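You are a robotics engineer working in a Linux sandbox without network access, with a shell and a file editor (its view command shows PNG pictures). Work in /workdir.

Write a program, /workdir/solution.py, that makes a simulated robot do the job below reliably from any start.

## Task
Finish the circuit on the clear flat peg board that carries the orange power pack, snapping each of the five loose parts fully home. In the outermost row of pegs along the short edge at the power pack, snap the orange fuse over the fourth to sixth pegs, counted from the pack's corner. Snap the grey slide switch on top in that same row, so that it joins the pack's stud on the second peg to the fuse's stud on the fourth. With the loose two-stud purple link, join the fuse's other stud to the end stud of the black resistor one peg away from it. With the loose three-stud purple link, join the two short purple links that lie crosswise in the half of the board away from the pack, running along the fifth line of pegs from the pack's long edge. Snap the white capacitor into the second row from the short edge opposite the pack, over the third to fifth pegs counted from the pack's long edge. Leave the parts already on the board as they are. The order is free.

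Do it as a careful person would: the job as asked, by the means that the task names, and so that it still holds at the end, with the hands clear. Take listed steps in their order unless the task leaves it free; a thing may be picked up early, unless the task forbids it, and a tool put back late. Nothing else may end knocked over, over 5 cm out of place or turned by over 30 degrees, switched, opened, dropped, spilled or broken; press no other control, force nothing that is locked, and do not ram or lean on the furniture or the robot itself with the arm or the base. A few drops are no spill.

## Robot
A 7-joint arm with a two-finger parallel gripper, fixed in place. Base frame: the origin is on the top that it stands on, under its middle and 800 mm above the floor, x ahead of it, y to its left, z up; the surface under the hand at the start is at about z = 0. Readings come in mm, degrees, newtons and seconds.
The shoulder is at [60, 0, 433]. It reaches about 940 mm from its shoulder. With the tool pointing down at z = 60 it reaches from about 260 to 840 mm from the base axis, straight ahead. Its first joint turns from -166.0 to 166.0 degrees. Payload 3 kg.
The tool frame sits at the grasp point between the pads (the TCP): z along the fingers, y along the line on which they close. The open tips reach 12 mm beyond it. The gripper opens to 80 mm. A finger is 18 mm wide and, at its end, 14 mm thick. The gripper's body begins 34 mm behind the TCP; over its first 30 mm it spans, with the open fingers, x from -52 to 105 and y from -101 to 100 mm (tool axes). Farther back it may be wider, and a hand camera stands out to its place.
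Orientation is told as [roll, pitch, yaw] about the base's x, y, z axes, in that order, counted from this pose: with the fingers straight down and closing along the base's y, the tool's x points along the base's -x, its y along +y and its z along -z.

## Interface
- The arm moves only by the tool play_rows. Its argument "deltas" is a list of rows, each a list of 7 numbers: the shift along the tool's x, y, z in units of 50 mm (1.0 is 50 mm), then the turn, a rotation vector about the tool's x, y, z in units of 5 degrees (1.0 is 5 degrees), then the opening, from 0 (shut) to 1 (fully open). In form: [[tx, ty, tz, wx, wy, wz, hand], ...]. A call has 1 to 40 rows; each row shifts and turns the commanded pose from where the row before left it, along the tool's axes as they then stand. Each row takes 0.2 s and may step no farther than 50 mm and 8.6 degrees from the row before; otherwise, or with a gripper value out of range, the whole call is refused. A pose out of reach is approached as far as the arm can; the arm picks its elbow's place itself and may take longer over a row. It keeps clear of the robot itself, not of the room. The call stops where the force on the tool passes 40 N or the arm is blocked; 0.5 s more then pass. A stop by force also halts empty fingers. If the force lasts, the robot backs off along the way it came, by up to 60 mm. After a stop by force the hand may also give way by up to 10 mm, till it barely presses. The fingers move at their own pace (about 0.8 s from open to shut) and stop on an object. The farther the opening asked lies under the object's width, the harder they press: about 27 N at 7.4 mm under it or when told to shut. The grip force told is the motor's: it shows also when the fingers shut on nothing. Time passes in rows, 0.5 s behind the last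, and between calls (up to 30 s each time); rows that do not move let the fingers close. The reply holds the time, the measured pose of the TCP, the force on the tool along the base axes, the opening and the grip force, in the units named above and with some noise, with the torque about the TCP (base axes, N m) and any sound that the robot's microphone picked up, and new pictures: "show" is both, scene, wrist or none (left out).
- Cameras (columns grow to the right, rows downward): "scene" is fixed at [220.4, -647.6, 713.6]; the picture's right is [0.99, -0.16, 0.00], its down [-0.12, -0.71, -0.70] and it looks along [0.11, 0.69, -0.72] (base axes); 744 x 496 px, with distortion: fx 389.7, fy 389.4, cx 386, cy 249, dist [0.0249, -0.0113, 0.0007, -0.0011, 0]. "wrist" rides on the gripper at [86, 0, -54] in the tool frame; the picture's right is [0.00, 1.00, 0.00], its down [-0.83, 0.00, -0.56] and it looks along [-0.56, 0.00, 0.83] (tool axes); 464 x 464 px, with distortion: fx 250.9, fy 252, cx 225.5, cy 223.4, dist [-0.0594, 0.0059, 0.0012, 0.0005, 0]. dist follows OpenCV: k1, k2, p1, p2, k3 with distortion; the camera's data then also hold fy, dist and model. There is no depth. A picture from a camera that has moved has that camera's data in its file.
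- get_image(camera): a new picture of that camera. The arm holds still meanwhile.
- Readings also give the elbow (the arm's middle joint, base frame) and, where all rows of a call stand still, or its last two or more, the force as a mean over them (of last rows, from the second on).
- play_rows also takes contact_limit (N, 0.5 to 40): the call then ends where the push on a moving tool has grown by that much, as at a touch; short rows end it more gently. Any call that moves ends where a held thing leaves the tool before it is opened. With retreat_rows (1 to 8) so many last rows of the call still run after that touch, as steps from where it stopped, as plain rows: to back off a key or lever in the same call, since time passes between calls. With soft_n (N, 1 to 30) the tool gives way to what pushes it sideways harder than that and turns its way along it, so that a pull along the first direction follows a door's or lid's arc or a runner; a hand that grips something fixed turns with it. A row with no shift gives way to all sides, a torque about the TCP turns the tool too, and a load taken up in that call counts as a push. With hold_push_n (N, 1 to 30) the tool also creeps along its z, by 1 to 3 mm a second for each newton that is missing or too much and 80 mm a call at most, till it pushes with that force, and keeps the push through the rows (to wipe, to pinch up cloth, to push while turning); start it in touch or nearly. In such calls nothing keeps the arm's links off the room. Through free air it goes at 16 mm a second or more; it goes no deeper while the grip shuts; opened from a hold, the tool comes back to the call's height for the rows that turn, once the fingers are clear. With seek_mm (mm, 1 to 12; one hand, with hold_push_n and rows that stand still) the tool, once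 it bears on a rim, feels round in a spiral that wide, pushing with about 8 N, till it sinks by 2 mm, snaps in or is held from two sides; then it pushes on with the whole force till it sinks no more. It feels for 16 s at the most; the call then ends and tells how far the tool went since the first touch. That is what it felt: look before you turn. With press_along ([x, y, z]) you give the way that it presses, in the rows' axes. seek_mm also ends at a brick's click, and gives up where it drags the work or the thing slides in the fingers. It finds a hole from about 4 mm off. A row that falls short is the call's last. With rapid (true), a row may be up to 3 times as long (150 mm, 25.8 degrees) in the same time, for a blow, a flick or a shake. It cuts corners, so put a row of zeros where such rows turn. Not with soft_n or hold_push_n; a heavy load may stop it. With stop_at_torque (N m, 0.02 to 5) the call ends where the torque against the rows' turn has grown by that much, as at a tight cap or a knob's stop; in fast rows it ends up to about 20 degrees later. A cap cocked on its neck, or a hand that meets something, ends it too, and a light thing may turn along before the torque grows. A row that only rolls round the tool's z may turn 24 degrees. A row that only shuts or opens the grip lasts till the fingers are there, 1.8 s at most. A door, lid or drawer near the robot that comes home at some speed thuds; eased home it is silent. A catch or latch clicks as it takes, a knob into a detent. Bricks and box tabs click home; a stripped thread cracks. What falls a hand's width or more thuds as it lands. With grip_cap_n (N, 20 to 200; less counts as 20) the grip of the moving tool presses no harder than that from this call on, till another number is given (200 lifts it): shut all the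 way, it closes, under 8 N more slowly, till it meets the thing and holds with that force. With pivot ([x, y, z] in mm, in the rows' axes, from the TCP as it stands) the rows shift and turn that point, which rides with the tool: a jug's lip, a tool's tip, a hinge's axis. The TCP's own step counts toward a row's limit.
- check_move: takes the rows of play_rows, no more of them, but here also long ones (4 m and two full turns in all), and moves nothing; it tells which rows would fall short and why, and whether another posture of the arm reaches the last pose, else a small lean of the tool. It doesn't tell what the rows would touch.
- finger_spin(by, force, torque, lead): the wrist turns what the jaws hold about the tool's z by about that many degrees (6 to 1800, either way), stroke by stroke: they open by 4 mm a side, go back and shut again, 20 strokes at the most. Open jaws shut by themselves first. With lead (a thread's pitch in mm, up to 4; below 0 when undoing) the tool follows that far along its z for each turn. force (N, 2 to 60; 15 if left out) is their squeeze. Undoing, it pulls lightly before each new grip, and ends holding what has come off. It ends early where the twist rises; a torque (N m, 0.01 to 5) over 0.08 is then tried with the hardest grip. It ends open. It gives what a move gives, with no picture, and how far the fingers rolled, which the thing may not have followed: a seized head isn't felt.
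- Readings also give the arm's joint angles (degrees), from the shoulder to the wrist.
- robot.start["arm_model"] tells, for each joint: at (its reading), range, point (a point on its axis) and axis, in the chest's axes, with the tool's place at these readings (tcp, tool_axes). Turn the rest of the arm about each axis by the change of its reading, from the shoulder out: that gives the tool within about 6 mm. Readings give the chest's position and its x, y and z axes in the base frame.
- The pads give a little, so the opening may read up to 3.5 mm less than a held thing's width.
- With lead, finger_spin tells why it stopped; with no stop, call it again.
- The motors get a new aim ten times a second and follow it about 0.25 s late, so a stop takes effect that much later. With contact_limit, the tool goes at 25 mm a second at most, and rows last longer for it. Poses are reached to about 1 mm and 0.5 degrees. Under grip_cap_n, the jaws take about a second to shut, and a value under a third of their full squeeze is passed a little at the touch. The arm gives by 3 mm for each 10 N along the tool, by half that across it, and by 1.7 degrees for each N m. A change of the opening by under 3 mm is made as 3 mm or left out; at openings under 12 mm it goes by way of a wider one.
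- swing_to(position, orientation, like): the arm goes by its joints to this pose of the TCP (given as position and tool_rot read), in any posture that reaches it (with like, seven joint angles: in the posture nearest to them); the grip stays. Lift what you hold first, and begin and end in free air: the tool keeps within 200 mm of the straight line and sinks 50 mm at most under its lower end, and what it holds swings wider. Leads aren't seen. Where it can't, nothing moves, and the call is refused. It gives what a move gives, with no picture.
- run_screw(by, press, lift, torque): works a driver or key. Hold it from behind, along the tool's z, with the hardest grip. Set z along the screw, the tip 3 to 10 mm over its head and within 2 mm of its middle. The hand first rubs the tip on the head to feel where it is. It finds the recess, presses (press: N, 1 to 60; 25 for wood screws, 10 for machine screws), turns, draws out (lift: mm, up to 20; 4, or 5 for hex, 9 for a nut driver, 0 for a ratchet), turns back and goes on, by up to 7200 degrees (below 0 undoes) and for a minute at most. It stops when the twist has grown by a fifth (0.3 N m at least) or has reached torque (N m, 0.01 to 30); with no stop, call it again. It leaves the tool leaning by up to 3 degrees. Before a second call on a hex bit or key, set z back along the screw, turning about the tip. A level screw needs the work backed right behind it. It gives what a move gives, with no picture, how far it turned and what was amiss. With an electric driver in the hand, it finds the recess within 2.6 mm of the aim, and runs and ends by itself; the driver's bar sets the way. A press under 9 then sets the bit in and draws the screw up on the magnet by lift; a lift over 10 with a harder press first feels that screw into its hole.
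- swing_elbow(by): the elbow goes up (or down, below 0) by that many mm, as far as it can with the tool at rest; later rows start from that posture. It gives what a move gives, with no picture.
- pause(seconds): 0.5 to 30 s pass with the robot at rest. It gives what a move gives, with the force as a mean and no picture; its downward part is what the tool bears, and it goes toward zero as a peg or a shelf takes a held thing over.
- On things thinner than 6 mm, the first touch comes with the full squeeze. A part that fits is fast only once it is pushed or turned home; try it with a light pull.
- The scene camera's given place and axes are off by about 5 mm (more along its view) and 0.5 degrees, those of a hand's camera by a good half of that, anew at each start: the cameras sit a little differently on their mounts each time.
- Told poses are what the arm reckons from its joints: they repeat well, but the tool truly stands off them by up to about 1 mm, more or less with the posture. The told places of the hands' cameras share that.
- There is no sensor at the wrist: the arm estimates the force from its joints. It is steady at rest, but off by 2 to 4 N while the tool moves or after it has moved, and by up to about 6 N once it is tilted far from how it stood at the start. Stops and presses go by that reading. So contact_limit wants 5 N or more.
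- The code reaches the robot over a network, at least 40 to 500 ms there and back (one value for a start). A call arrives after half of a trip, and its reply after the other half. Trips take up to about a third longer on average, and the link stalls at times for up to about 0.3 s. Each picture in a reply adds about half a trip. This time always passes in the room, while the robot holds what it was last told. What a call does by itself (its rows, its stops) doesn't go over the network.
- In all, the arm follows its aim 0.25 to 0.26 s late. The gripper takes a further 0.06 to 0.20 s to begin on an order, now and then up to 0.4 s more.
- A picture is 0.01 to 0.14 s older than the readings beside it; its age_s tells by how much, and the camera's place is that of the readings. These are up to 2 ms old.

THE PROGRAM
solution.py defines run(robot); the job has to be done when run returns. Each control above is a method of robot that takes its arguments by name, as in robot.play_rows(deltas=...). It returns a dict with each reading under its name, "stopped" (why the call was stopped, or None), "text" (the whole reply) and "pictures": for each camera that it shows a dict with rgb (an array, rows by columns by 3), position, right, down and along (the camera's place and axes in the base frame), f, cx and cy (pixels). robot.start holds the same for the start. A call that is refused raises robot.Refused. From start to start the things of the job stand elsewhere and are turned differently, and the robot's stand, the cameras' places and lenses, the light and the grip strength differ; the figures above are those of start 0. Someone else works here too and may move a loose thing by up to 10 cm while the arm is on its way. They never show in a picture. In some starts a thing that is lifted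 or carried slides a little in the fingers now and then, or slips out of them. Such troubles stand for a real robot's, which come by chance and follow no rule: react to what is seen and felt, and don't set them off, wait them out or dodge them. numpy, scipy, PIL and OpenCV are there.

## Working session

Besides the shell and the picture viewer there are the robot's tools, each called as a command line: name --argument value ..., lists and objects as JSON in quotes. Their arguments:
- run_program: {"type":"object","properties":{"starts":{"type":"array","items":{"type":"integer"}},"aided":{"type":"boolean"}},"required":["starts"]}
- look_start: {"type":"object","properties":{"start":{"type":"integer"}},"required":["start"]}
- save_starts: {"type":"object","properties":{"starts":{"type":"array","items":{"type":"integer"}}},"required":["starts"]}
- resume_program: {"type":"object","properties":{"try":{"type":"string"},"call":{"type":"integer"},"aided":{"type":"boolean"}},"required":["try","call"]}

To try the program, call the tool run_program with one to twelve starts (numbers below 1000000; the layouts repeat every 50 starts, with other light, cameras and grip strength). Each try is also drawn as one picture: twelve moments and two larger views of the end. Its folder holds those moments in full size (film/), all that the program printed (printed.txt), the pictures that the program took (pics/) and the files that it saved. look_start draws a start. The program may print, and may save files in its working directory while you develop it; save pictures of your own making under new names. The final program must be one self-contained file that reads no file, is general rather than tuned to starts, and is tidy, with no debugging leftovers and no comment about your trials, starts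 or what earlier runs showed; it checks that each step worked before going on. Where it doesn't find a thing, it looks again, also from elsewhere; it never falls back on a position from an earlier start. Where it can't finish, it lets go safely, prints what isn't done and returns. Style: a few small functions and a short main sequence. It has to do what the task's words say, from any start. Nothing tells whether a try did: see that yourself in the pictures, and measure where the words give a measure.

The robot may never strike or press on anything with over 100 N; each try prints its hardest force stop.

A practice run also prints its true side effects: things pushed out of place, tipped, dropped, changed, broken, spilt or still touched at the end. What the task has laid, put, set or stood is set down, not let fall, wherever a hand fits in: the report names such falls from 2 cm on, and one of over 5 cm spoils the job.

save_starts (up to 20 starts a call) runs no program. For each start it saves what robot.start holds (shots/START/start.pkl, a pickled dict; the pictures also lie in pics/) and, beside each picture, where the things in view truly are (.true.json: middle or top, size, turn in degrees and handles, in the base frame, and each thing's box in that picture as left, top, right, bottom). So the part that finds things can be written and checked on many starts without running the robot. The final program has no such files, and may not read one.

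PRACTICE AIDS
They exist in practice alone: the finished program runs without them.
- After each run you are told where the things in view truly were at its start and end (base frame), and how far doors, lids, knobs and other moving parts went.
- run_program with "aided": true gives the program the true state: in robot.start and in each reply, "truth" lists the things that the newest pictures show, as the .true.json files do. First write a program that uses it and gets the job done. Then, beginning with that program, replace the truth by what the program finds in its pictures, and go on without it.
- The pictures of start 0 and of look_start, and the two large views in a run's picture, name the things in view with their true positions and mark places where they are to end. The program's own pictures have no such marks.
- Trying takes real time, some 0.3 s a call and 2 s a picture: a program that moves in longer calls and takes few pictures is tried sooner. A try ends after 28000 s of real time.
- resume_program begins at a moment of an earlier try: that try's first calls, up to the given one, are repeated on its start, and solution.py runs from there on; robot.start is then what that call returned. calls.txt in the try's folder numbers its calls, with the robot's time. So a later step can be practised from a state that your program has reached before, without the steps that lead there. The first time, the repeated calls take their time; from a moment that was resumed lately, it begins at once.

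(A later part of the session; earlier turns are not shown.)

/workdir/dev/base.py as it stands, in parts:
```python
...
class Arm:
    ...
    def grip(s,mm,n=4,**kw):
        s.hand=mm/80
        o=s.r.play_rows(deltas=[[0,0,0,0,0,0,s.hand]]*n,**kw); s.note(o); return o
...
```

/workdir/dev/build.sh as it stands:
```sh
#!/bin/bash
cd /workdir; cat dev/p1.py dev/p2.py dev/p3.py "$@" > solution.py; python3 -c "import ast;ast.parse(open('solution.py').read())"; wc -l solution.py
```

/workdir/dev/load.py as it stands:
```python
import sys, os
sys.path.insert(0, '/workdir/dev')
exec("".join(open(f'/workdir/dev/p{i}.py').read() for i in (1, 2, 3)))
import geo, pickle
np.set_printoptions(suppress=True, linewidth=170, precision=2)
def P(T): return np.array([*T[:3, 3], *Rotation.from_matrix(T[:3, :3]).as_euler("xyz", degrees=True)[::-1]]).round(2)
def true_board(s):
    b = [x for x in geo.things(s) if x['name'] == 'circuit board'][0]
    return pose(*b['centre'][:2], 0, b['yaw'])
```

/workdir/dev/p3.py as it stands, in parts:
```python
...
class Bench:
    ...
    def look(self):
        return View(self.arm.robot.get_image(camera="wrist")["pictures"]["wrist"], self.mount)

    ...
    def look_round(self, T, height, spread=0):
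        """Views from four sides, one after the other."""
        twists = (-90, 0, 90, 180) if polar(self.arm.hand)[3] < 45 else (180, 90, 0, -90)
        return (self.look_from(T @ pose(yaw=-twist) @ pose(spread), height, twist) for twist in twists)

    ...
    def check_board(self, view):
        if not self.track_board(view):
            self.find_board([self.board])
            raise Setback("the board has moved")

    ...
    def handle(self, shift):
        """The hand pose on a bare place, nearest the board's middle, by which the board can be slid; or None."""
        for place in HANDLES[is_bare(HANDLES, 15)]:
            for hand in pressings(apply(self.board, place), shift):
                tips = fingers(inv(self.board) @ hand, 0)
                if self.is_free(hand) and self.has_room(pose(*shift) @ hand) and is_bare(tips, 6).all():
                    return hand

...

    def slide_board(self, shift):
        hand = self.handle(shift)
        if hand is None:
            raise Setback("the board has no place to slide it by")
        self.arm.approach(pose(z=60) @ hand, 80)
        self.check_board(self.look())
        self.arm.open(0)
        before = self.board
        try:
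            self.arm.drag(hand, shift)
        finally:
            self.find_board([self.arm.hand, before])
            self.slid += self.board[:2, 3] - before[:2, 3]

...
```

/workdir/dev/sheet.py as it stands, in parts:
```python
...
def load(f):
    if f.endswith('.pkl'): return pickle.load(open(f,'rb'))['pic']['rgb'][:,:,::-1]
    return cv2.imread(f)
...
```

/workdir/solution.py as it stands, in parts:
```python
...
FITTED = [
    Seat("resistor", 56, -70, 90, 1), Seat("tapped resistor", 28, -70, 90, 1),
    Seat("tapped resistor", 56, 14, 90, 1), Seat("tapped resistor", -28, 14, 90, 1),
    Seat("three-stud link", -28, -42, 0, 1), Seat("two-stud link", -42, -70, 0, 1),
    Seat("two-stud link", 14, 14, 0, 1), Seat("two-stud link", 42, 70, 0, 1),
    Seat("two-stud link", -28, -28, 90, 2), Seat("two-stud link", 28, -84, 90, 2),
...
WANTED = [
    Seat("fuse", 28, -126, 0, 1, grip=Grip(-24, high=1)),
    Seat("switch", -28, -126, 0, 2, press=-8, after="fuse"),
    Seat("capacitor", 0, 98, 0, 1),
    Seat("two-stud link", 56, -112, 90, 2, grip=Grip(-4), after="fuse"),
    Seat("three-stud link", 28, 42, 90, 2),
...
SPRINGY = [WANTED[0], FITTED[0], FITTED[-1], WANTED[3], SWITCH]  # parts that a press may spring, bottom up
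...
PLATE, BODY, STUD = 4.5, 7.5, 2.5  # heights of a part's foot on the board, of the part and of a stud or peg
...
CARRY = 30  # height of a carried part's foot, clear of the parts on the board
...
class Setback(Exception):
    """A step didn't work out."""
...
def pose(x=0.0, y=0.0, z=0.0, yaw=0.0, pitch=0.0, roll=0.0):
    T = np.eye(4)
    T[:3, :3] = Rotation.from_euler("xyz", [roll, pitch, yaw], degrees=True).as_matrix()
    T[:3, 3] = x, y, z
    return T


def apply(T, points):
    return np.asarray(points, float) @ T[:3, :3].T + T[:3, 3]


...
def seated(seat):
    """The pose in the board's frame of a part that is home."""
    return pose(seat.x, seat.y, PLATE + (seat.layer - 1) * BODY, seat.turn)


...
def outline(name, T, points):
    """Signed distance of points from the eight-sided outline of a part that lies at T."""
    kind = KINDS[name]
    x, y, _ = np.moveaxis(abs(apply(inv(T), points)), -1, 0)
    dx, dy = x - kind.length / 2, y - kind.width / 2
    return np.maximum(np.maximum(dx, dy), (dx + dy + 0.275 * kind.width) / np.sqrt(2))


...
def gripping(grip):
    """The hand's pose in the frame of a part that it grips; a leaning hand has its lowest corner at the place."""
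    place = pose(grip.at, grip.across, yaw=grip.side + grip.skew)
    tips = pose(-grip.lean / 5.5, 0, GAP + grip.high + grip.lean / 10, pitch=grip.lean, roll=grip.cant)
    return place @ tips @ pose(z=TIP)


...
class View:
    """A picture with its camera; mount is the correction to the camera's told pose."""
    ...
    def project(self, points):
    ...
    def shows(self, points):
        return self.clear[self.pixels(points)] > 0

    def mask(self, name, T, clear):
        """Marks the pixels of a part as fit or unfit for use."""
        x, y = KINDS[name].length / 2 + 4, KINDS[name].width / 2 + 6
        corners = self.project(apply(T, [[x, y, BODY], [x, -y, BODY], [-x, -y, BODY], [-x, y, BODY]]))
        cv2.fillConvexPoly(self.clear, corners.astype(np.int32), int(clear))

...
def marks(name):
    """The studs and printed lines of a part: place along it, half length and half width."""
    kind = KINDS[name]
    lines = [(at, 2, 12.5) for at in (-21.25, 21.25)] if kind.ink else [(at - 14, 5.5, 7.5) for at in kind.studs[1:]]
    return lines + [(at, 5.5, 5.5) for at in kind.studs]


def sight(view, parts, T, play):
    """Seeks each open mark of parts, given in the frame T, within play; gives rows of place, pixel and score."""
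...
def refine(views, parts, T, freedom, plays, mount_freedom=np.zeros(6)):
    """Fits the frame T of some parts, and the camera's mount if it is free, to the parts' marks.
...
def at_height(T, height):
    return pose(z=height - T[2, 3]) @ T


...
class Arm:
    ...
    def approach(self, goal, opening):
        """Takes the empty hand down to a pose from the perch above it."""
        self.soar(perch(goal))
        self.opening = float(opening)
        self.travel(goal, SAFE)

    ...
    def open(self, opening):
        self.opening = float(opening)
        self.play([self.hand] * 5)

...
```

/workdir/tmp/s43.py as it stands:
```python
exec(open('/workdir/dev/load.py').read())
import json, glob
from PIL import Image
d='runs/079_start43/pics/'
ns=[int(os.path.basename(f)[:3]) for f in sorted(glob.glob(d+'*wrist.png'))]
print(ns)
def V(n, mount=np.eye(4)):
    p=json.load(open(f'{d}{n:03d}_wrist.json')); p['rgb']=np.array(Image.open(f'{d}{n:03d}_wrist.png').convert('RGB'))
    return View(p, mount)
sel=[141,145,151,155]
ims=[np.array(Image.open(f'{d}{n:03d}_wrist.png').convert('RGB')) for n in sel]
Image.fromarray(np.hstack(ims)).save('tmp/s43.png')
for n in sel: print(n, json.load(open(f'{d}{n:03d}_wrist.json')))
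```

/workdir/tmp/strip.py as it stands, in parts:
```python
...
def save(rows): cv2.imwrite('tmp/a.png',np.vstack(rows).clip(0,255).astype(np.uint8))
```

View /workdir/tmp/s43.png

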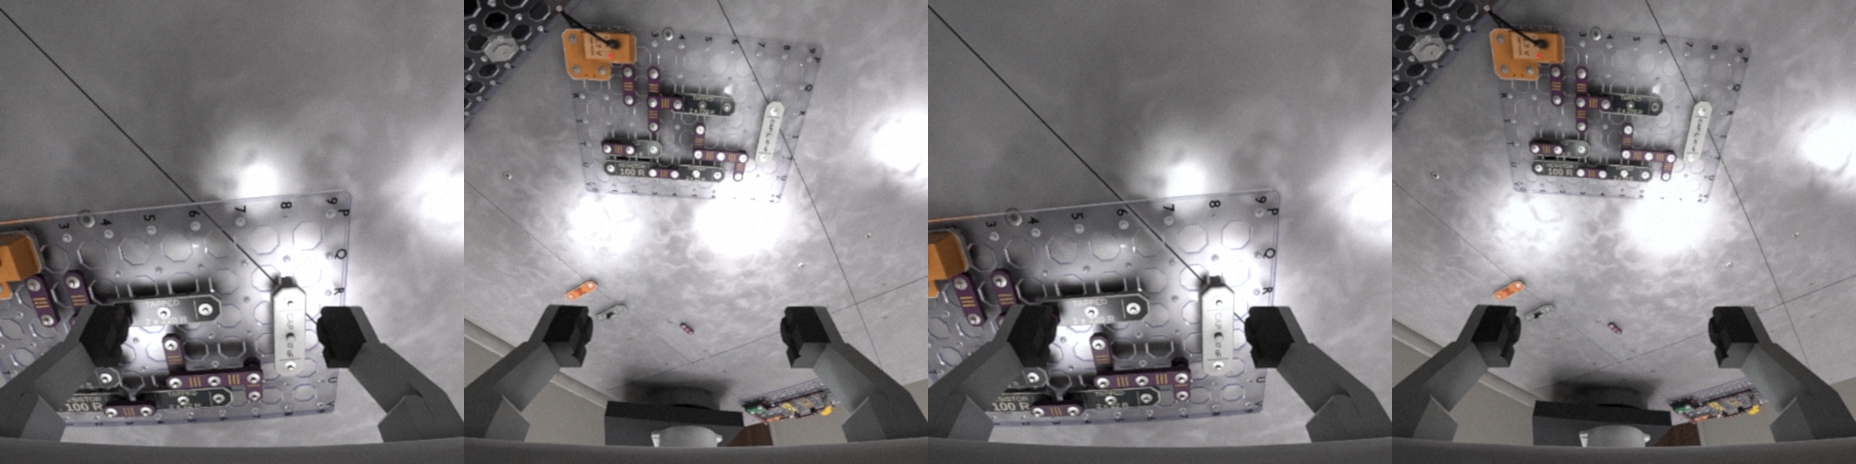

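```bash
cd /workdir; sed -n 192,243p solution.py; cat >> tmp/s43.py <<'EOF'
parts=[(s.name,seated(s)) for s in FITTED]
views=[V(n) for n in ns[2:10]]
b1,(a,)=refine([V(ns[2])],parts,pose(791,141,0,-173),(10,10,0,5,0,0),(7,3)); print(P(b1),a.sum(),len(a))
b2,agree=refine(views,parts,b1,(5,5,0,2,0,0),(12,7,3,2),mount_freedom=(5,5,5,.5,.5,.5))
mount=inv(views[0].told)@views[0].camera
print(P(b2),[f"{a.sum()}/{len(a)}" for a in agree],P(mount))
parts+= [(s.name,seated(s)) for s in (WANTED[2],WANTED[4])]
for n in ns[29:]:
    v=V(n,mount)
    b3,(a,)=refine([v],parts,b2,(3,3,0,1,0,0),(4,2)); print(n,P(b3),a.sum(),len(a))
v=V(141,mount)
b3,(a,)=refine([v],parts,b2,(3,3,0,1,0,0),(4,2))
f=sight(v,parts,b3,2)
print(np.c_[f, v.project(apply(b3,f[:,:3]))-f[:,3:5]])
EOF
python tmp/s43.py
```

```text
class View:
    """A picture with its camera; mount is the correction to the camera's told pose."""

    def __init__(self, picture, mount=np.eye(4), on_hand=True):
        self.rgb = np.asarray(picture["rgb"], np.float32)
        self.told = np.eye(4)
        self.told[:3] = np.column_stack([picture[k] for k in ("right", "down", "along", "position")])
        self.camera = self.told @ mount
        self.focal = np.array([picture["f"], picture.get("fy", picture["f"])])
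        self.centre = np.array([picture["cx"], picture["cy"]])
        self.dist = picture.get("dist", np.zeros(5))
        self.clear = np.zeros(self.rgb.shape[:2], np.uint8)
        self.clear[3:-3, 3:-3] = 1
        if on_hand:
            self.clear[round(self.centre[1] + 0.24 * self.focal[1]):] = 0

    def project(self, points):
        local = apply(inv(self.camera), points)
        x, y = np.moveaxis(np.clip(local[..., :2] / np.maximum(local[..., 2:], 1e-3), -3, 3), -1, 0)
        r2 = np.minimum(x * x + y * y, 4.0)
        k1, k2, p1, p2, k3 = self.dist
        gain = 1 + r2 * (k1 + r2 * (k2 + r2 * k3))
        u = x * gain + 2 * p1 * x * y + p2 * (r2 + 2 * x * x)
        v = y * gain + 2 * p2 * x * y + p1 * (r2 + 2 * y * y)
        return np.stack([u, v], -1) * self.focal + self.centre

    def pixels(self, points):
        """The rows and the columns of points."""
        last = np.array(self.clear.shape[::-1]) - 1
        u, v = np.moveaxis(self.project(points).round().clip(0, last).astype(int), -1, 0)
        return v, u

    def shows(self, points):
        return self.clear[self.pixels(points)] > 0

    def mask(self, name, T, clear):
        """Marks the pixels of a part as fit or unfit for use."""
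        x, y = KINDS[name].length / 2 + 4, KINDS[name].width / 2 + 6
        corners = self.project(apply(T, [[x, y, BODY], [x, -y, BODY], [-x, -y, BODY], [-x, y, BODY]]))
        cv2.fillConvexPoly(self.clear, corners.astype(np.int32), int(clear))

    def sample(self, points):
        pixels = self.project(points).astype(np.float32)
        return cv2.remap(self.rgb, pixels, None, cv2.INTER_CUBIC, borderMode=cv2.BORDER_REPLICATE)

    def purple(self, points):
        """For each point: 1 if it looks purple, -1 if it doesn't, 0 if the view doesn't show it."""
        r, g, b = np.moveaxis(np.log(cv2.GaussianBlur(self.rgb, (0, 0), 0.8) + 20), -1, 0)
        hue = np.minimum(r - g - np.median(r - g), 1.5 * (b - g - np.median(b - g)))
        return np.where(hue[self.pixels(points)] > 0.14, 1, -1) * self.shows(points)

[0, 5, 7, 10, 12, 15, 17, 20, 23, 25, 28, 31, 33, 36, 38, 42, 47, 49, 57, 60, 67, 68, 95, 99, 101, 109, 112, 118, 119, 141, 145, 151, 155, 161, 165, 171, 175, 180, 185, 190, 195, 200, 205, 210, 214]
141 {'position': [928.5, 91.0, 154.3], 'right': [0.0209, -0.9998, -0.001], 'down': [-0.9499, -0.0201, 0.3121], 'along': [-0.312, -0.0056, -0.9501], 'f': 250.9, 'cx': 225.5, 'cy': 223.4, 'fy': 252.0, 'dist': [-0.0594, 0.0059, 0.0012, 0.0005, 0], 'model': 'radial', 'age_s': 0.033}
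145 {'position': [862.0, 151.6, 324.2], 'right': [0.1861, -0.9826, -0.0018], 'down': [-0.8143, -0.1553, 0.5593], 'along': [-0.5498, -0.1025, -0.829], 'f': 250.9, 'cx': 225.5, 'cy': 223.4, 'fy': 252.0, 'dist': [-0.0594, 0.0059, 0.0012, 0.0005, 0], 'model': 'radial', 'age_s': 0.026}
151 {'position': [927.5, 91.2, 153.6], 'right': [0.0242, -0.9997, 0.0002], 'down': [-0.9495, -0.0229, 0.3129], 'along': [-0.3128, -0.0077, -0.9498], 'f': 250.9, 'cx': 225.5, 'cy': 223.4, 'fy': 252.0, 'dist': [-0.0594, 0.0059, 0.0012, 0.0005, 0], 'model': 'radial', 'age_s': 0.041}
155 {'position': [862.0, 152.0, 324.1], 'right': [0.1864, -0.9825, 0.0007], 'down': [-0.8136, -0.154, 0.5605], 'along': [-0.5507, -0.105, -0.8281], 'f': 250.9, 'cx': 225.5, 'cy': 223.4, 'fy': 252.0, 'dist': [-0.0594, 0.0059, 0.0012, 0.0005, 0], 'model': 'radial', 'age_s': 0.018}
[ 790.54  136.79    0.   -173.75    0.      0.  ] 32 32
[ 791.67  140.65    0.   -173.49    0.      0.  ] ['32/32', '31/32', '32/32', '31/32', '31/32', '32/32', '29/30', '27/27'] [ 0.62 -3.35  1.07 -0.13  0.26  0.16]
141 [ 791.67  140.65    0.   -173.49    0.      0.  ] 0 0
145 [ 793.27  139.04    0.   -173.22    0.      0.  ] 39 39
151 [ 791.67  140.65    0.   -173.49    0.      0.  ] 0 0
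155 [ 793.08  138.64    0.   -173.21    0.      0.  ] 38 39
161 [ 791.67  140.65    0.   -173.49    0.      0.  ] 0 0
165 [ 793.09  138.7     0.   -173.21    0.      0.  ] 38 39
171 [ 791.67  140.65    0.   -173.49    0.      0.  ] 0 0
175 [ 793.27  138.62    0.   -173.21    0.      0.  ] 38 39
180 [ 791.67  140.65    0.   -173.49    0.      0.  ] 0 0
185 [ 793.26  138.59    0.   -173.17    0.      0.  ] 38 39
190 [ 791.67  140.65    0.   -173.49    0.      0.  ] 0 0
195 [ 793.07  138.75    0.   -173.21    0.      0.  ] 38 39
200 [ 791.67  140.65    0.   -173.49    0.      0.  ] 0 0
205 [ 792.92  138.86    0.   -173.22    0.      0.  ] 38 39
210 [ 791.67  140.65    0.   -173.49    0.      0.  ] 0 0
214 [ 793.26  138.84    0.   -173.22    0.      0.  ] 38 39
[]
```

```bash
cd /workdir; mkdir -p dev/old11; cp dev/p?.py solution.py dev/old11/; python - <<'EOF'
import re
p='/workdir/dev/p3.py'
s=open(p).read()
old='''    def slide_board(self, shift):
        hand = self.handle(shift)
        if hand is None:
            raise Setback("the board has no place to slide it by")
        self.arm.approach(pose(z=60) @ hand, 80)
        self.check_board(self.look())
        self.arm.open(0)
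        before = self.board
'''
new='''    def slide_board(self, shift):
        self.check_board(next(self.look_round(self.board, 270)))
        hand = self.handle(shift)
        if hand is None:
            raise Setback("the board has no place to slide it by")
        self.arm.approach(pose(z=60) @ hand, 80)
        self.arm.open(0)
        before = self.board
'''
assert old in s
open(p,'w').write(s.replace(old,new))
EOF
cat > tmp/vis.py <<'EOF'
exec(open('/workdir/dev/load.py').read())
import json
pic=json.load(open('start0/pics/000_wrist.json')); pic['rgb']=np.zeros((464,464,3))
hand0=pose(464.2,-167.8,296.3,0,0.1,0)
v0=View(pic); H2C=inv(hand0)@v0.told
def view(hand):
    v=View(pic); v.camera=hand@H2C; return v
def count(v,parts):
    n=0
    for name,place in parts:
        for at,hx,hy in marks(name):
            point=apply(place,[at,0,BODY])
            covered=any(a[2,3]>place[2,3] and outline(o,a,point)<5 for o,a in parts)
            if not covered and v.shows(apply(place,[[at-hx,0,BODY],[at+hx,0,BODY]])).all(): n+=1
    return n
base=[(s.name,seated(s)) for s in FITTED]
for seat in WANTED:
    for side in (0,180):
        parts=base+([(WANTED[0].name,seated(WANTED[0]))] if seat.after else [])
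        held=inv(gripping(seat.grip._replace(side=side)))
        out=[]
        for extra in (0,20,45):
            hand=at_height(seated(seat),CARRY+extra)@inv(held)
            v=view(hand); v.mask(seat.name,hand@held,False); out.append(count(v,parts))
        hand=pose(z=7)@seated(seat)@inv(held); v=view(hand); v.mask(seat.name,hand@held,False); out.append(count(v,parts))
        print(seat.name,side,'place',out)
allp=base+[(s.name,seated(s)) for s in WANTED]
for seat in SPRINGY+WANTED:
    for side in (0,180):
        parts=base+[(s.name,seated(s)) for s in {seat,WANTED[0]} if s in WANTED and (s is seat or seat.after)]
        v=view(seated(seat)@pose(z=40,yaw=side))
        print(seat.name,seat.x,seat.y,side,'hover',count(v,parts),count(v,allp))
EOF
python tmp/vis.py
```

```text
fuse 0 place [7, 14, 25, 4]
fuse 180 place [7, 9, 19, 6]
switch 0 place [7, 9, 15, 4]
switch 180 place [14, 19, 23, 9]
capacitor 0 place [4, 5, 13, 2]
capacitor 180 place [8, 12, 20, 6]
two-stud link 0 place [4, 5, 11, 4]
two-stud link 180 place [10, 17, 22, 9]
three-stud link 0 place [19, 21, 21, 14]
three-stud link 180 place [7, 7, 9, 1]
fuse 28 -126 0 hover 12 14
fuse 28 -126 180 hover 10 9
resistor 56 -70 0 hover 7 10
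resistor 56 -70 180 hover 14 14
two-stud link 56 -28 0 hover 15 17
two-stud link 56 -28 180 hover 19 21
two-stud link 56 -112 0 hover 4 5
two-stud link 56 -112 180 hover 14 12
switch -28 -126 0 hover 10 10
switch -28 -126 180 hover 15 14
fuse 28 -126 0 hover 12 14
fuse 28 -126 180 hover 10 9
switch -28 -126 0 hover 10 10
switch -28 -126 180 hover 15 14
capacitor 0 98 0 hover 6 6
capacitor 0 98 180 hover 10 13
two-stud link 56 -112 0 hover 4 5
two-stud link 56 -112 180 hover 14 12
three-stud link 28 42 0 hover 22 22
three-stud link 28 42 180 hover 9 13
```

```bash
cd /workdir; grep -c "board has moved" runs/0[5-7]*/printed.txt | grep -v ":0"; ls runs/0[5-7]*/printed.txt | wc -l; cat runs/079_start44/printed.txt; awk '{printf "%s:%s ", $1,substr($4,1,1)} END {print ""}' runs/079_start44/calls.txt; ls runs/079_start44/pics/*wrist.png | xargs -n1 basename | cut -c1-3 | tr '\n' ' '
```

```text
runs/054_start113/printed.txt:1
runs/079_start43/printed.txt:8
runs/079_start44/printed.txt:1
70
Setback: stopped in row 10: the held thing left the tool; the commanded pose is now the measured one
Setback: the board has moved
Fitted: the fuse.
Fitted: the switch.
Fitted: the capacitor.
Fitted: the two-stud link.
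Fitted: the three-stud link.
1:p 2:g 3:s 4:g 5:s 6:g 7:s 8:g 9:s 10:g 11:s 12:g 13:s 14:g 15:s 16:g 17:s 18:g 19:s 20:g 21:s 22:g 23:s 24:g 25:s 26:g 27:s 28:g 29:p 30:s 31:g 32:s 33:p 34:p 35:g 36:p 37:g 38:p 39:p 40:p 41:p 42:p 43:p 44:p 45:g 46:p 47:p 48:p 49:g 50:p 51:p 52:p 53:p 54:g 55:g 56:p 57:p 58:p 59:p 60:p 61:p 62:p 63:p 64:p 65:p 66:p 67:p 68:p 69:p 70:p 71:p 72:p 73:p 74:p 75:s 76:g 77:s 78:p 79:p 80:g 81:p 82:g 83:p 84:p 85:p 86:p 87:p 88:p 89:p 90:p 91:p 92:s 93:g 94:s 95:g 96:s 97:g 98:s 99:g 100:s 101:p 102:p 103:g 104:p 105:g 106:p 107:p 108:p 109:p 110:p 111:p 112:p 113:g 114:p 115:g 116:p 117:p 118:p 119:p 120:p 121:p 122:p 123:g 124:p 125:p 126:p 127:p 128:p 129:p 130:p 131:g 132:p 133:p 134:p 135:p 136:p 137:p 138:g 139:p 140:p 141:p 142:p 143:p 144:p 145:p 146:p 147:p 148:g 149:p 150:p 151:p 152:p 153:p 154:p 155:p 156:p 157:p 158:p 159:p 160:p 161:p 162:p 163:p 164:p 165:p 166:g 167:p 168:p 169:s 170:g 171:p 172:s 173:g 174:s 175:g 176:s 177:g 178:s 179:g 180:s 181:g 182:s 183:p 184:p 185:p 186:p 187:p 188:p 189:p 190:p 191:p 192:p 193:p 194:p 195:p 196:p 197:p 198:s 199:g 200:s 201:p 202:p 203:g 204:p 205:p 206:g 207:p 208:p 209:p 210:p 211:p 212:p 213:p 214:p 215:g 216:p 217:g 218:p 219:p 220:p 221:p 222:g 223:g 224:p 225:p 226:p 227:p 228:p 229:p 230:p 231:p 232:p 233:p 234:p 235:p 236:p 237:p 238:p 239:s 240:p 241:p 242:g 243:p 244:p 245:p 246:p 247:p 248:p 249:p 250:p 251:s 252:g 253:s 254:g 255:s 256:p 257:p 258:g 259:p 260:g 261:p 262:p 263:p 264:p 265:p 266:g 267:p 268:g 269:p 270:p 271:p 272:p 273:g 274:p 275:p 276:p 277:p 278:p 279:p 280:p 281:p 282:p 283:g 284:p 285:p 286:p 287:p 288:p 289:p 290:p 291:p 292:p 293:g 294:p 295:p 296:p 297:p 298:p 299:p 300:g 301:p 302:p 303:p 304:p 305:p 306:p 307:p 308:p 309:p 310:p 311:p 312:p 313:p 314:p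 315:p 316:p 317:p 318:s 319:g 320:s 321:p 322:p 323:g 324:p 325:g 326:p 327:p 328:p 329:p 330:p 331:p 332:p 333:g 334:p 335:g 336:p 337:p 338:p 339:p 340:g 341:g 342:p 343:p 344:p 345:p 346:p 347:p 348:p 349:p 350:p 351:p 352:p 353:p 354:p 355:p 356:p 357:s 358:g 359:s 360:p 361:p 362:g 363:p 364:g 365:p 366:p 367:p 368:p 369:p 370:p 371:p 372:p 373:p 374:p 375:p 376:s 377:g 378:s 379:p 380:p 381:g 382:p 383:g 384:p 385:p 386:p 387:p 388:p 389:p 390:p 391:g 392:p 393:g 394:p 395:p 396:p 397:p 398:p 399:g 400:g 401:p 402:p 403:p 404:p 405:p 406:p 407:p 408:p 409:p 410:p 411:p 412:p 413:p 414:p 415:p 416:p 417:p 418:s 419:p 420:p 421:g 422:p 423:p 424:p 425:p 426:p 427:p 428:p 429:p 430:s 431:g 432:p 433:p 434:p 
000 005 007 010 012 015 017 020 023 025 028 030 033 035 039 044 046 056 061 067 068 093 097 099 112 114 117 119 124 126 135 137 146 155 163 174 193 198 201 203 205 208 210 230 234 237 247 249 255 256 276 287 289 293 295 302 304 309 319 330 337 357 361 363 372 374 379 380 398 402 404 418 422 424 432 434 441 442 463 474 
```

```bash
cd /workdir; python - <<'EOF'
import numpy as np
from PIL import Image
d='runs/079_start44/pics/'
sel=[146,155,163,174,193,198,234,237]
ims=[np.array(Image.open(f'{d}{n:03d}_wrist.png').convert('RGB')) for n in sel]
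Image.fromarray(np.vstack([np.hstack(ims[:4]),np.hstack(ims[4:])])).save('tmp/s44.png')
EOF
sed -n 120,172p runs/079_start44/calls.txt | awk '{printf "%s:%s:%s  ", $1,$2,substr($4,1,1)} END {print ""}'
```

```text
120:219.3:p  121:221.6:p  122:222.7:p  123:222.8:g  124:224.9:p  125:225.9:p  126:227.0:p  127:228.1:p  128:230.1:p  129:232.2:p  130:233.2:p  131:233.4:g  132:235.4:p  133:236.5:p  134:237.6:p  135:239.4:p  136:241.3:p  137:242.4:p  138:242.5:g  139:244.6:p  140:245.7:p  141:246.8:p  142:247.8:p  143:248.9:p  144:249.9:p  145:251.8:p  146:253.8:p  147:254.9:p  148:255.0:g  149:257.3:p  150:258.3:p  151:259.4:p  152:262.6:p  153:263.6:p  154:264.7:p  155:265.7:p  156:266.8:p  157:267.9:p  158:268.9:p  159:270.0:p  160:271.0:p  161:272.1:p  162:273.1:p  163:274.2:p  164:276.1:p  165:277.1:p  166:277.3:g  167:278.9:p  168:280.1:p  169:282.2:s  170:282.4:g  171:284.4:p  172:287.2:s  
```

View /workdir/tmp/s44.png

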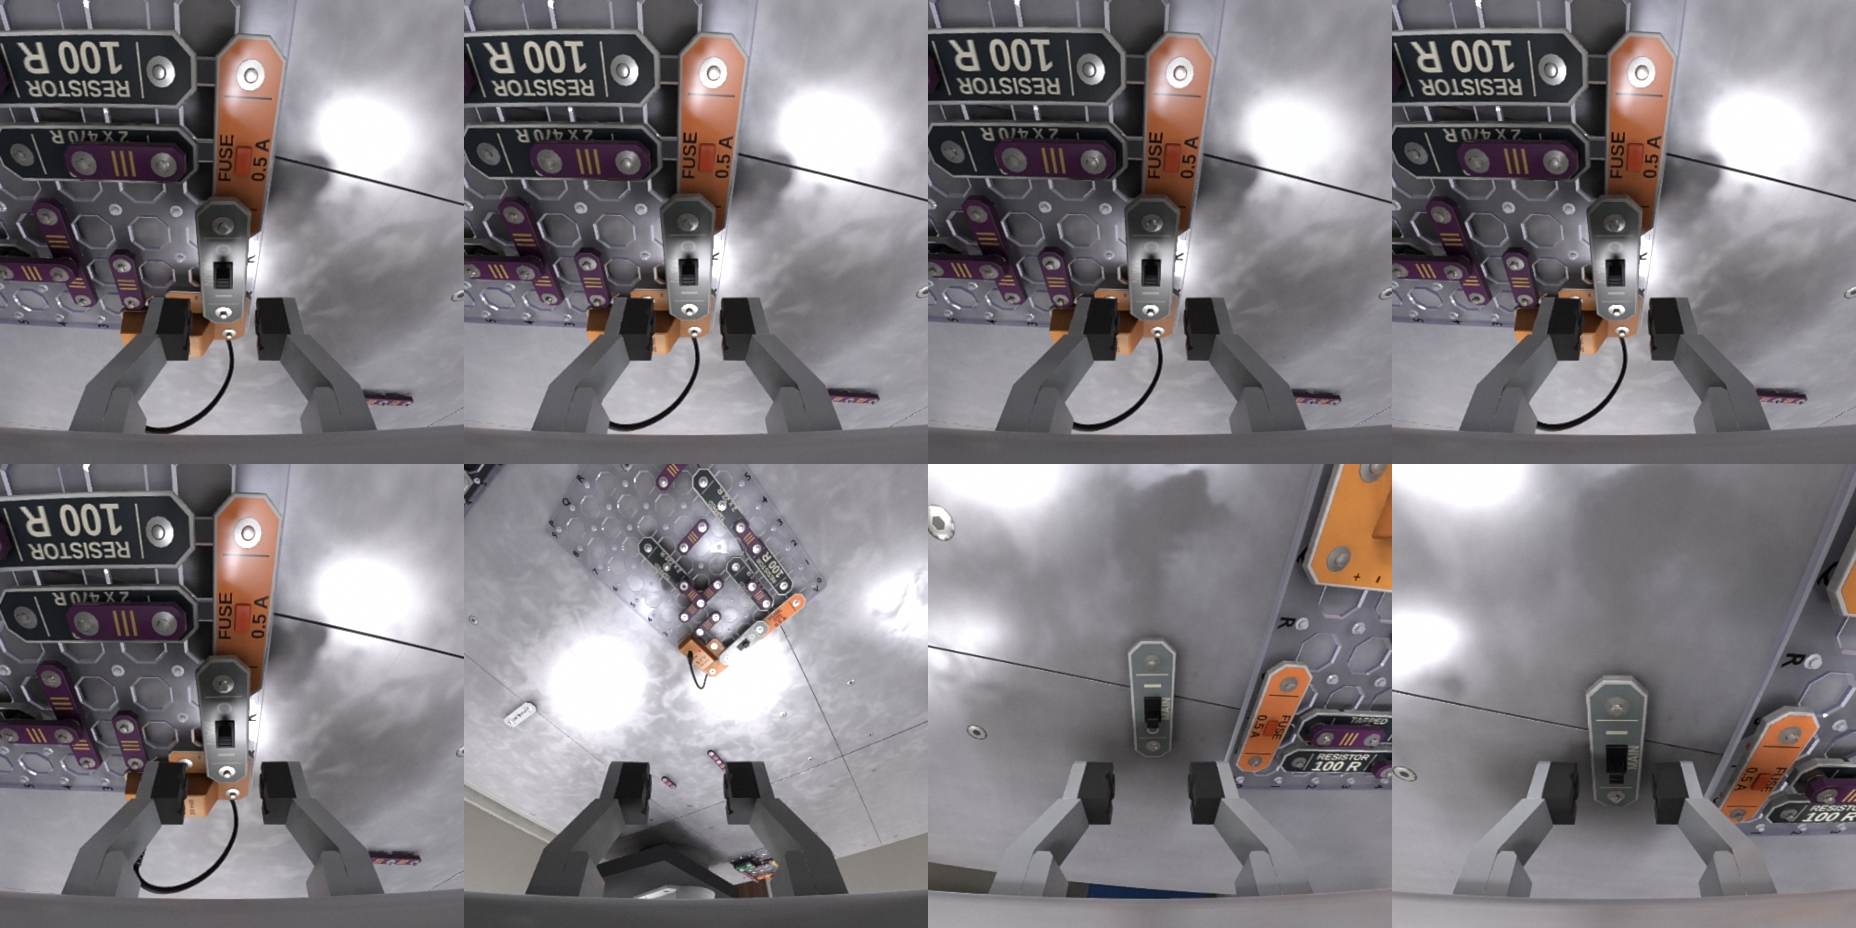

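```bash
cd /workdir; dev/build.sh; diff solution.py tmp/final_candidate.py; python -c "import ast;ast.parse(open('solution.py').read())"
```

```text
1298 solution.py
997d996
<         self.check_board(next(self.look_round(self.board, 270)))
1001a1001
>         self.check_board(self.look())
```

run_program --starts '[43,45,46,47,48,49]'

```text
start 43: the program ran to its end; ended at 484 s after 306 calls; force stops 0; side effects: none; picture: runs/080_start43/film.png
truly, at the start (base frame, mm): circuit board middle [791.0, 141.0, 4.0], turned -173.0 degrees; main switch middle [408.0, 228.0, 12.0], slid to 0.0 (shut 0.0, open 6.0); slide switch module middle [410.0, 226.0, 5.0], turned -45.0 degrees; fuse module middle [467.0, 283.0, 5.0], turned -45.0 degrees; capacitor module middle [523.0, 339.0, 6.0], turned -45.0 degrees; short link middle [389.0, 64.0, 5.0], turned -45.0 degrees
truly, at the end (base frame, mm): circuit board middle [792.0, 137.0, 4.0], turned -174.0 degrees; upper medium link middle [768.0, 92.0, 17.0], turned 6.0 degrees; short link middle [757.0, 63.0, 10.0], turned -174.0 degrees; short link middle [779.0, 121.0, 10.0], turned -174.0 degrees; capacitor module middle [801.0, 39.0, 10.0], turned -174.0 degrees; tapped resistor middle [821.0, 125.0, 10.0], turned -174.0 degrees; tapped resistor middle [737.0, 117.0, 10.0], turned -174.0 degrees; short link middle [817.0, 167.0, 17.0], turned -174.0 degrees; short link middle [733.0, 159.0, 17.0], turned -174.0 degrees; lower medium link middle [816.0, 181.0, 10.0], turned -174.0 degrees; jack plug middle [864.0, 221.0, 35.0], turned -174.0 degrees; short link middle [756.0, 218.0, 17.0], turned -174.0 degrees; tapped resistor middle [757.0, 204.0, 10.0], turned -174.0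 degrees; resistor module middle [729.0, 201.0, 10.0], turned -174.0 degrees; short link middle [827.0, 210.0, 10.0], turned -174.0 degrees; lead middle [876.0, 254.0, 43.0]
truly, parts that move: main switch slides from 0 (shut) to 6 (open) mm: 0 at the start, 0 to 0 on the way, 0 at the end
Setback: stopped in row 2: the held thing left the tool; the commanded pose is now the measured one
Fitted: the fuse.
Fitted: the switch.
Fitted: the capacitor.
Fitted: the two-stud link.
Fitted: the three-stud link.

start 45: the program ran to its end; ended at 489 s after 289 calls; force stops 1, the hardest at 40 N; side effects: none; picture: runs/080_start45/film.png
truly, at the start (base frame, mm): circuit board middle [485.0, -160.0, 4.0], turned -106.0 degrees; lead middle [406.0, -39.0, 43.0]; jack plug middle [432.0, -62.0, 35.0], turned -106.0 degrees; short link middle [803.0, 88.0, 110.0], turned -90.0 degrees; short link middle [803.0, 60.0, 110.0], turned -90.0 degrees; red led module middle [815.0, 32.0, 150.0], turned -90.0 degrees; capacitor module middle [560.0, 270.0, 6.0], turned -90.0 degrees; power pack middle [409.0, -67.0, 16.0], turned -106.0 degrees; fuse module middle [480.0, 270.0, 5.0], turned -90.0 degrees; medium link middle [781.0, 172.0, 43.0], turned -90.0 degrees; short link middle [466.0, -126.0, 17.0], turned -106.0 degrees; short link middle [429.0, -101.0, 10.0], turned -106.0 degrees; tapped resistor middle [506.0, -137.0, 10.0], turned -106.0 degrees; lower medium link middle [452.0, -122.0, 10.0], turned -106.0 degrees; slide switch module middle [400.0, 270.0, 5.0], turned -90.0 degrees; short link middle [495.0, -177.0, 10.0], turned -106.0 degrees
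truly, at the end (base frame, mm): circuit board middle [486.0, -160.0, 4.0], turned -106.0 degrees; upper medium link middle [519.0, -199.0, 17.0], turned 73.0 degrees; short link middle [495.0, -178.0, 10.0], turned -106.0 degrees; short link middle [542.0, -220.0, 10.0], turned -106.0 degrees; tapped resistor middle [484.0, -218.0, 10.0], turned -106.0 degrees; short link middle [444.0, -207.0, 17.0], turned -106.0 degrees; tapped resistor middle [507.0, -137.0, 10.0], turned -106.0 degrees; capacitor module middle [580.0, -187.0, 10.0], turned -105.0 degrees; short link middle [466.0, -126.0, 17.0], turned -106.0 degrees; lower medium link middle [453.0, -122.0, 10.0], turned -106.0 degrees; tapped resistor middle [411.0, -168.0, 10.0], turned -106.0 degrees; resistor module middle [403.0, -195.0, 10.0], turned -106.0 degrees; short link middle [397.0, -165.0, 17.0], turned -106.0 degrees; short link middle [430.0, -101.0, 10.0], turned -106.0 degrees; jack plug middle [433.0, -62.0, 35.0], turned -106.0 degrees; short link middle [363.0, -184.0, 17.0], turned 73.0 degrees
truly, parts that move: main switch slides from 0 (shut) to 6 (open) mm: 0 at the start, 0 to 0 on the way, 0 at the end
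Fitted: the fuse.
Fitted: the switch.
Fitted: the capacitor.
Fitted: the two-stud link.
Fitted: the three-stud link.

start 46: the program ran to its end; ended at 542 s after 344 calls; force stops 1, the hardest at 40 N; side effects: none; picture: runs/080_start46/film.png
truly, at the start (base frame, mm): circuit board middle [492.0, -196.0, 4.0], turned -120.0 degrees; short link middle [440.0, -231.0, 17.0], turned -120.0 degrees; short link middle [405.0, -179.0, 17.0], turned -120.0 degrees; resistor module middle [403.0, -210.0, 10.0], turned -120.0 degrees; tapped resistor middle [417.0, -186.0, 10.0], turned -120.0 degrees; tapped resistor middle [477.0, -252.0, 10.0], turned -120.0 degrees; short link middle [497.0, -215.0, 10.0], turned -120.0 degrees; short link middle [481.0, -158.0, 17.0], turned -120.0 degrees; lower medium link middle [469.0, -151.0, 10.0], turned -120.0 degrees; tapped resistor middle [518.0, -179.0, 10.0], turned -120.0 degrees; short link middle [532.0, -267.0, 10.0], turned -120.0 degrees; short link middle [452.0, -125.0, 10.0], turned -120.0 degrees; jack plug middle [465.0, -88.0, 35.0], turned -120.0 degrees; lead middle [444.0, -59.0, 43.0]; power pack middle [440.0, -87.0, 16.0], turned -120.0 degrees; upper medium link middle [270.0, 0.0, 5.0], turned -90.0 degrees
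truly, at the end (base frame, mm): circuit board middle [493.0, -196.0, 4.0], turned -120.0 degrees; upper medium link middle [515.0, -241.0, 17.0], turned 60.0 degrees; short link middle [498.0, -215.0, 10.0], turned -120.0 degrees; short link middle [533.0, -267.0, 10.0], turned -120.0 degrees; tapped resistor middle [477.0, -251.0, 10.0], turned -120.0 degrees; short link middle [441.0, -231.0, 17.0], turned -120.0 degrees; tapped resistor middle [518.0, -178.0, 10.0], turned -120.0 degrees; capacitor module middle [578.0, -244.0, 10.0], turned -120.0 degrees; short link middle [482.0, -157.0, 17.0], turned -120.0 degrees; lower medium link middle [470.0, -151.0, 10.0], turned -120.0 degrees; tapped resistor middle [418.0, -185.0, 10.0], turned -120.0 degrees; resistor module middle [404.0, -210.0, 10.0], turned -120.0 degrees; short link middle [406.0, -179.0, 17.0], turned -120.0 degrees; short link middle [452.0, -125.0, 10.0], turned -120.0 degrees; jack plug middle [465.0, -88.0, 35.0], turned -120.0 degrees; short link middle [367.0, -189.0, 17.0], turned 61.0 degrees
truly, parts that move: main switch slides from 0 (shut) to 6 (open) mm: 0 at the start, 0 to 0 on the way, 0 at the end
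Setback: stopped in row 7: the held thing left the tool; the commanded pose is now the measured one
Setback: stopped in row 4: the held thing left the tool; the commanded pose is now the measured one
Fitted: the fuse.
Fitted: the switch.
Fitted: the capacitor.
Fitted: the two-stud link.
Fitted: the three-stud link.

start 47: the program ran to its end; ended at 463 s after 317 calls; force stops 2, the hardest at 40 N; side effects: none; picture: runs/080_start47/film.png
truly, at the start (base frame, mm): circuit board middle [588.0, 514.0, 4.0], turned -17.0 degrees; main switch middle [177.0, 500.0, 12.0], slid to 0.0 (shut 0.0, open 6.0); slide switch module middle [180.0, 500.0, 5.0], turned 0.0 degrees; fuse module middle [180.0, 580.0, 5.0], turned 0.0 degrees; short link middle [280.0, 370.0, 5.0], turned 0.0 degrees; capacitor module middle [180.0, 660.0, 6.0], turned 0.0 degrees; upper medium link middle [400.0, 370.0, 5.0], turned 0.0 degrees; lead middle [465.0, 437.0, 43.0]; jack plug middle [489.0, 464.0, 35.0], turned -17.0 degrees; power pack middle [493.0, 440.0, 16.0], turned -17.0 degrees
truly, at the end (base frame, mm): circuit board middle [587.0, 513.0, 4.0], turned -16.0 degrees; jack plug middle [488.0, 461.0, 35.0], turned -16.0 degrees; short link middle [552.0, 494.0, 17.0], turned -16.0 degrees; tapped resistor middle [564.0, 534.0, 10.0], turned -16.0 degrees; lead middle [465.0, 434.0, 43.0]; upper medium link middle [625.0, 546.0, 17.0], turned -16.0 degrees; lower medium link middle [548.0, 480.0, 10.0], turned -16.0 degrees; short link middle [604.0, 523.0, 10.0], turned -16.0 degrees; capacitor module middle [614.0, 607.0, 10.0], turned -16.0 degrees; short link middle [527.0, 457.0, 10.0], turned -16.0 degrees; power pack middle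 [493.0, 438.0, 16.0], turned -16.0 degrees; short link middle [647.0, 569.0, 10.0], turned -16.0 degrees; short link middle [633.0, 471.0, 17.0], turned -16.0 degrees; tapped resistor middle [645.0, 511.0, 10.0], turned -16.0 degrees; short link middle [591.0, 425.0, 17.0], turned -16.0 degrees; main switch middle [522.0, 401.0, 25.0], slid to 0.0 (shut 0.0, open 6.0)
truly, parts that move: main switch slides from 0 (shut) to 6 (open) mm: 0 at the start, 0 to 0 on the way, 0 at the end
Fitted: the fuse.
Fitted: the switch.
Fitted: the capacitor.
Fitted: the two-stud link.
Fitted: the three-stud link.

start 48: the program ran to its end; ended at 476 s after 286 calls; force stops 0; side effects: none; picture: runs/080_start48/film.png
truly, at the start (base frame, mm): circuit board middle [836.0, 24.0, 4.0], turned 166.0 degrees; upper medium link middle [474.0, -21.0, 5.0], turned -45.0 degrees; short link middle [389.0, 64.0, 5.0], turned -45.0 degrees; short link middle [778.0, -34.0, 10.0], turned 166.0 degrees; tapped resistor middle [778.0, 24.0, 10.0], turned 166.0 degrees; short link middle [788.0, 65.0, 17.0], turned 166.0 degrees; short link middle [819.0, 14.0, 10.0], turned 166.0 degrees; tapped resistor middle [860.0, 4.0, 10.0], turned 166.0 degrees; resistor module middle [798.0, 106.0, 10.0], turned 166.0 degrees
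truly, at the end (base frame, mm): circuit board middle [838.0, 21.0, 4.0], turned 162.0 degrees; short link middle [793.0, 65.0, 17.0], turned 162.0 degrees; tapped resistor middle [780.0, 25.0, 10.0], turned 162.0 degrees; upper medium link middle [798.0, -11.0, 17.0], turned -18.0 degrees; short link middle [820.0, 12.0, 10.0], turned 162.0 degrees; resistor module middle [806.0, 105.0, 10.0], turned 162.0 degrees; short link middle [837.0, 109.0, 17.0], turned 162.0 degrees; short link middle [777.0, -33.0, 10.0], turned 162.0 degrees; tapped resistor middle [833.0, 96.0, 10.0], turned 162.0 degrees; short link middle [819.0, 145.0, 17.0], turned -17.0 degrees; short link middle [873.0, 39.0, 17.0], turned 162.0 degrees; tapped resistor middle [860.0, -1.0, 10.0], turned 162.0 degrees; lower medium link middle [878.0, 52.0, 10.0], turned 162.0 degrees; capacitor module middle [808.0, -72.0, 10.0], turned 162.0 degrees; fuse module middle [850.0, 149.0, 10.0], turned 162.0 degrees; jack plug middle [938.0, 69.0, 35.0], turned 162.0 degrees
truly, parts that move: main switch slides from 0 (shut) to 6 (open) mm: 0 at the start, 0 to 0 on the way, 0 at the end
Setback: the board didn't slide far enough
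Fitted: the fuse.
Fitted: the switch.
Fitted: the capacitor.
Fitted: the two-stud link.
Fitted: the three-stud link.

start 49: the program ran to its end; ended at 365 s after 258 calls; force stops 0; side effects: none; picture: runs/080_start49/film.png
truly, at the start (base frame, mm): circuit board middle [462.0, 13.0, 4.0], turned 19.0 degrees; short link middle [524.0, 5.0, 17.0], turned 19.0 degrees; tapped resistor middle [510.0, 45.0, 10.0], turned 19.0 degrees; resistor module middle [538.0, -34.0, 10.0], turned 19.0 degrees; short link middle [516.0, -57.0, 17.0], turned 19.0 degrees; short link middle [471.0, 31.0, 10.0], turned 19.0 degrees; tapped resistor middle [512.0, -44.0, 10.0], turned 19.0 degrees; short link middle [478.0, 93.0, 10.0], turned 19.0 degrees; short link middle [445.0, -23.0, 17.0], turned 19.0 degrees; tapped resistor middle [431.0, 17.0, 10.0], turned 19.0 degrees; lower medium link middle [450.0, -36.0, 10.0], turned 19.0 degrees; jack plug middle [412.0, -86.0, 35.0], turned 19.0 degrees; short link middle [446.0, -67.0, 10.0], turned 19.0 degrees; lead middle [408.0, -122.0, 43.0]; power pack middle [429.0, -103.0, 16.0], turned 19.0 degrees; red led module middle [765.0, 232.0, 150.0], turned -90.0 degrees
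truly, at the end (base frame, mm): circuit board middle [462.0, 14.0, 4.0], turned 19.0 degrees; upper medium link middle [474.0, 63.0, 17.0], turned 19.0 degrees; short link middle [478.0, 94.0, 10.0], turned 19.0 degrees; short link middle [470.0, 32.0, 10.0], turned 19.0 degrees; tapped resistor middle [510.0, 45.0, 10.0], turned 19.0 degrees; capacitor module middle [429.0, 106.0, 10.0], turned 20.0 degrees; short link middle [524.0, 6.0, 17.0], turned 19.0 degrees; tapped resistor middle [431.0, 18.0, 10.0], turned 19.0 degrees; short link middle [445.0, -22.0, 17.0], turned 19.0 degrees; lower medium link middle [449.0, -35.0, 10.0], turned 19.0 degrees; tapped resistor middle [511.0, -43.0, 10.0], turned 19.0 degrees; resistor module middle [538.0, -34.0, 10.0], turned 19.0 degrees; short link middle [516.0, -56.0, 17.0], turned 19.0 degrees; short link middle [445.0, -66.0, 10.0], turned 19.0 degrees; jack plug middle [411.0, -86.0, 35.0], turned 19.0 degrees; short link middle [552.0, -73.0, 17.0], turned 19.0 degrees
truly, parts that move: main switch slides from 0 (shut) to 6 (open) mm: 0 at the start, 0 to 0 on the way, 0 at the end
Fitted: the fuse.
Fitted: the switch.
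Fitted: the capacitor.
Fitted: the two-stud link.
Fitted: the three-stud link.
```

```bash
cd /workdir; cat tmp/chk.py; cat tmp/mont.py; python tmp/mont.py "[('080_start43',(792,137,-174)),('080_start45',(486,-160,-106)),('080_start46',(493,-196,-120)),('080_start47',(587,513,-16)),('080_start48',(838,21,162)),('080_start49',(462,14,19))]"
```

```text
import numpy as np,sys
def chk(n,b,**parts):
    a=np.radians(b[2]); R=np.array([[np.cos(a),np.sin(a)],[-np.sin(a),np.cos(a)]])
    want=dict(three=(28,42,17),two=(56,-112,17),cap=(0,98,10),fuse=(28,-126,10),sw=(-28,-126,17))
    print(n,*[f"{k}:{np.round(np.r_[R@(np.array(p[:2])-b[:2]),p[2]]-want[k],0)}" for k,p in parts.items()])
if __name__=="__main__":
    chk(30,(192,-529,-38),three=(240,-513,17),cap=(252,-452,10),two=(167,-651,17))
    chk(31,(338,-549,6),three=(361,-504,17),cap=(328,-451,10))
    chk(32,(219,-407,41),three=(212,-357,17),cap=(154,-334,10),two=(335,-454,17))
    chk(33,(814,130,-128),three=(830,82,17),cap=(891,70,10),two=(691,153,17),fuse=(697,184,10))
    chk(34,(559,596,-108),three=(590,556,17),cap=(652,566,10),two=(435,578,17),fuse=(430,609,10))
exec(open('/workdir/dev/load.py').read())
import json, glob
from PIL import Image
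from multiprocessing import Pool
cv2.setNumThreads(1)
parts=[(s.name,seated(s)) for s in FITTED]
def job(a):
    run,end=a
    fs=sorted(glob.glob(f'runs/{run}/pics/*wrist.json'))[::-1]
    tiles=[]
    for f in fs[:45]:
        p=json.load(open(f)); p['rgb']=np.array(Image.open(f[:-4]+'png').convert('RGB')); v=View(p)
        cands=[pose(end[0],end[1],0,end[2])]+([T for _,T in spot(v,'board',12)[:1]] if p['position'][2]>180 else [])
        hand=v.told@inv(np.array([[0,.83,.56,-86],[1,0,0,0],[0,.56,-.83,54],[0,0,0,1.]]))
        hand=pose(*hand[:2,3],0,heading(hand))
        if p['position'][2]<130: cands+=[at_height(hand@inv(seated(WANTED[3])@pose(-4,yaw=sd)),0) for sd in (0,180)]
        for c in cands:
            b,(ag,)=refine([v],parts,c,(10,10,6,3,0,0),(9,4))
            if ag.sum()>=max(4,.6*len(ag)): break
        else: continue
        row=apply(b,[[x,-126,19] for x in (-56,-28,0,28,56)]+[[56,-98,19]])
        if v.shows(row).sum()>=4:
            im=v.sample(apply(b@pose(0,-108,17),grid(100,42,2.2))).clip(0,255).astype(np.uint8)[::-1].copy()
            cv2.putText(im,f"{run[4:]} pic {f.split('/')[-1][:3]} of {fs[0].split('/')[-1][:3]}",(4,178),0,.5,(255,255,0),1)
            tiles.append(im)
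            if len(tiles)==2: break
    while len(tiles)<2: tiles.append(np.zeros((185,441,3),np.uint8))
    return np.hstack(tiles)
J=eval(sys.argv[1])
with Pool(2) as p: t=p.map(job,J)
h=len(t)//2
Image.fromarray(np.hstack([np.vstack(t[:h]),np.vstack(t[h:])])).save('tmp/mont.png')
```

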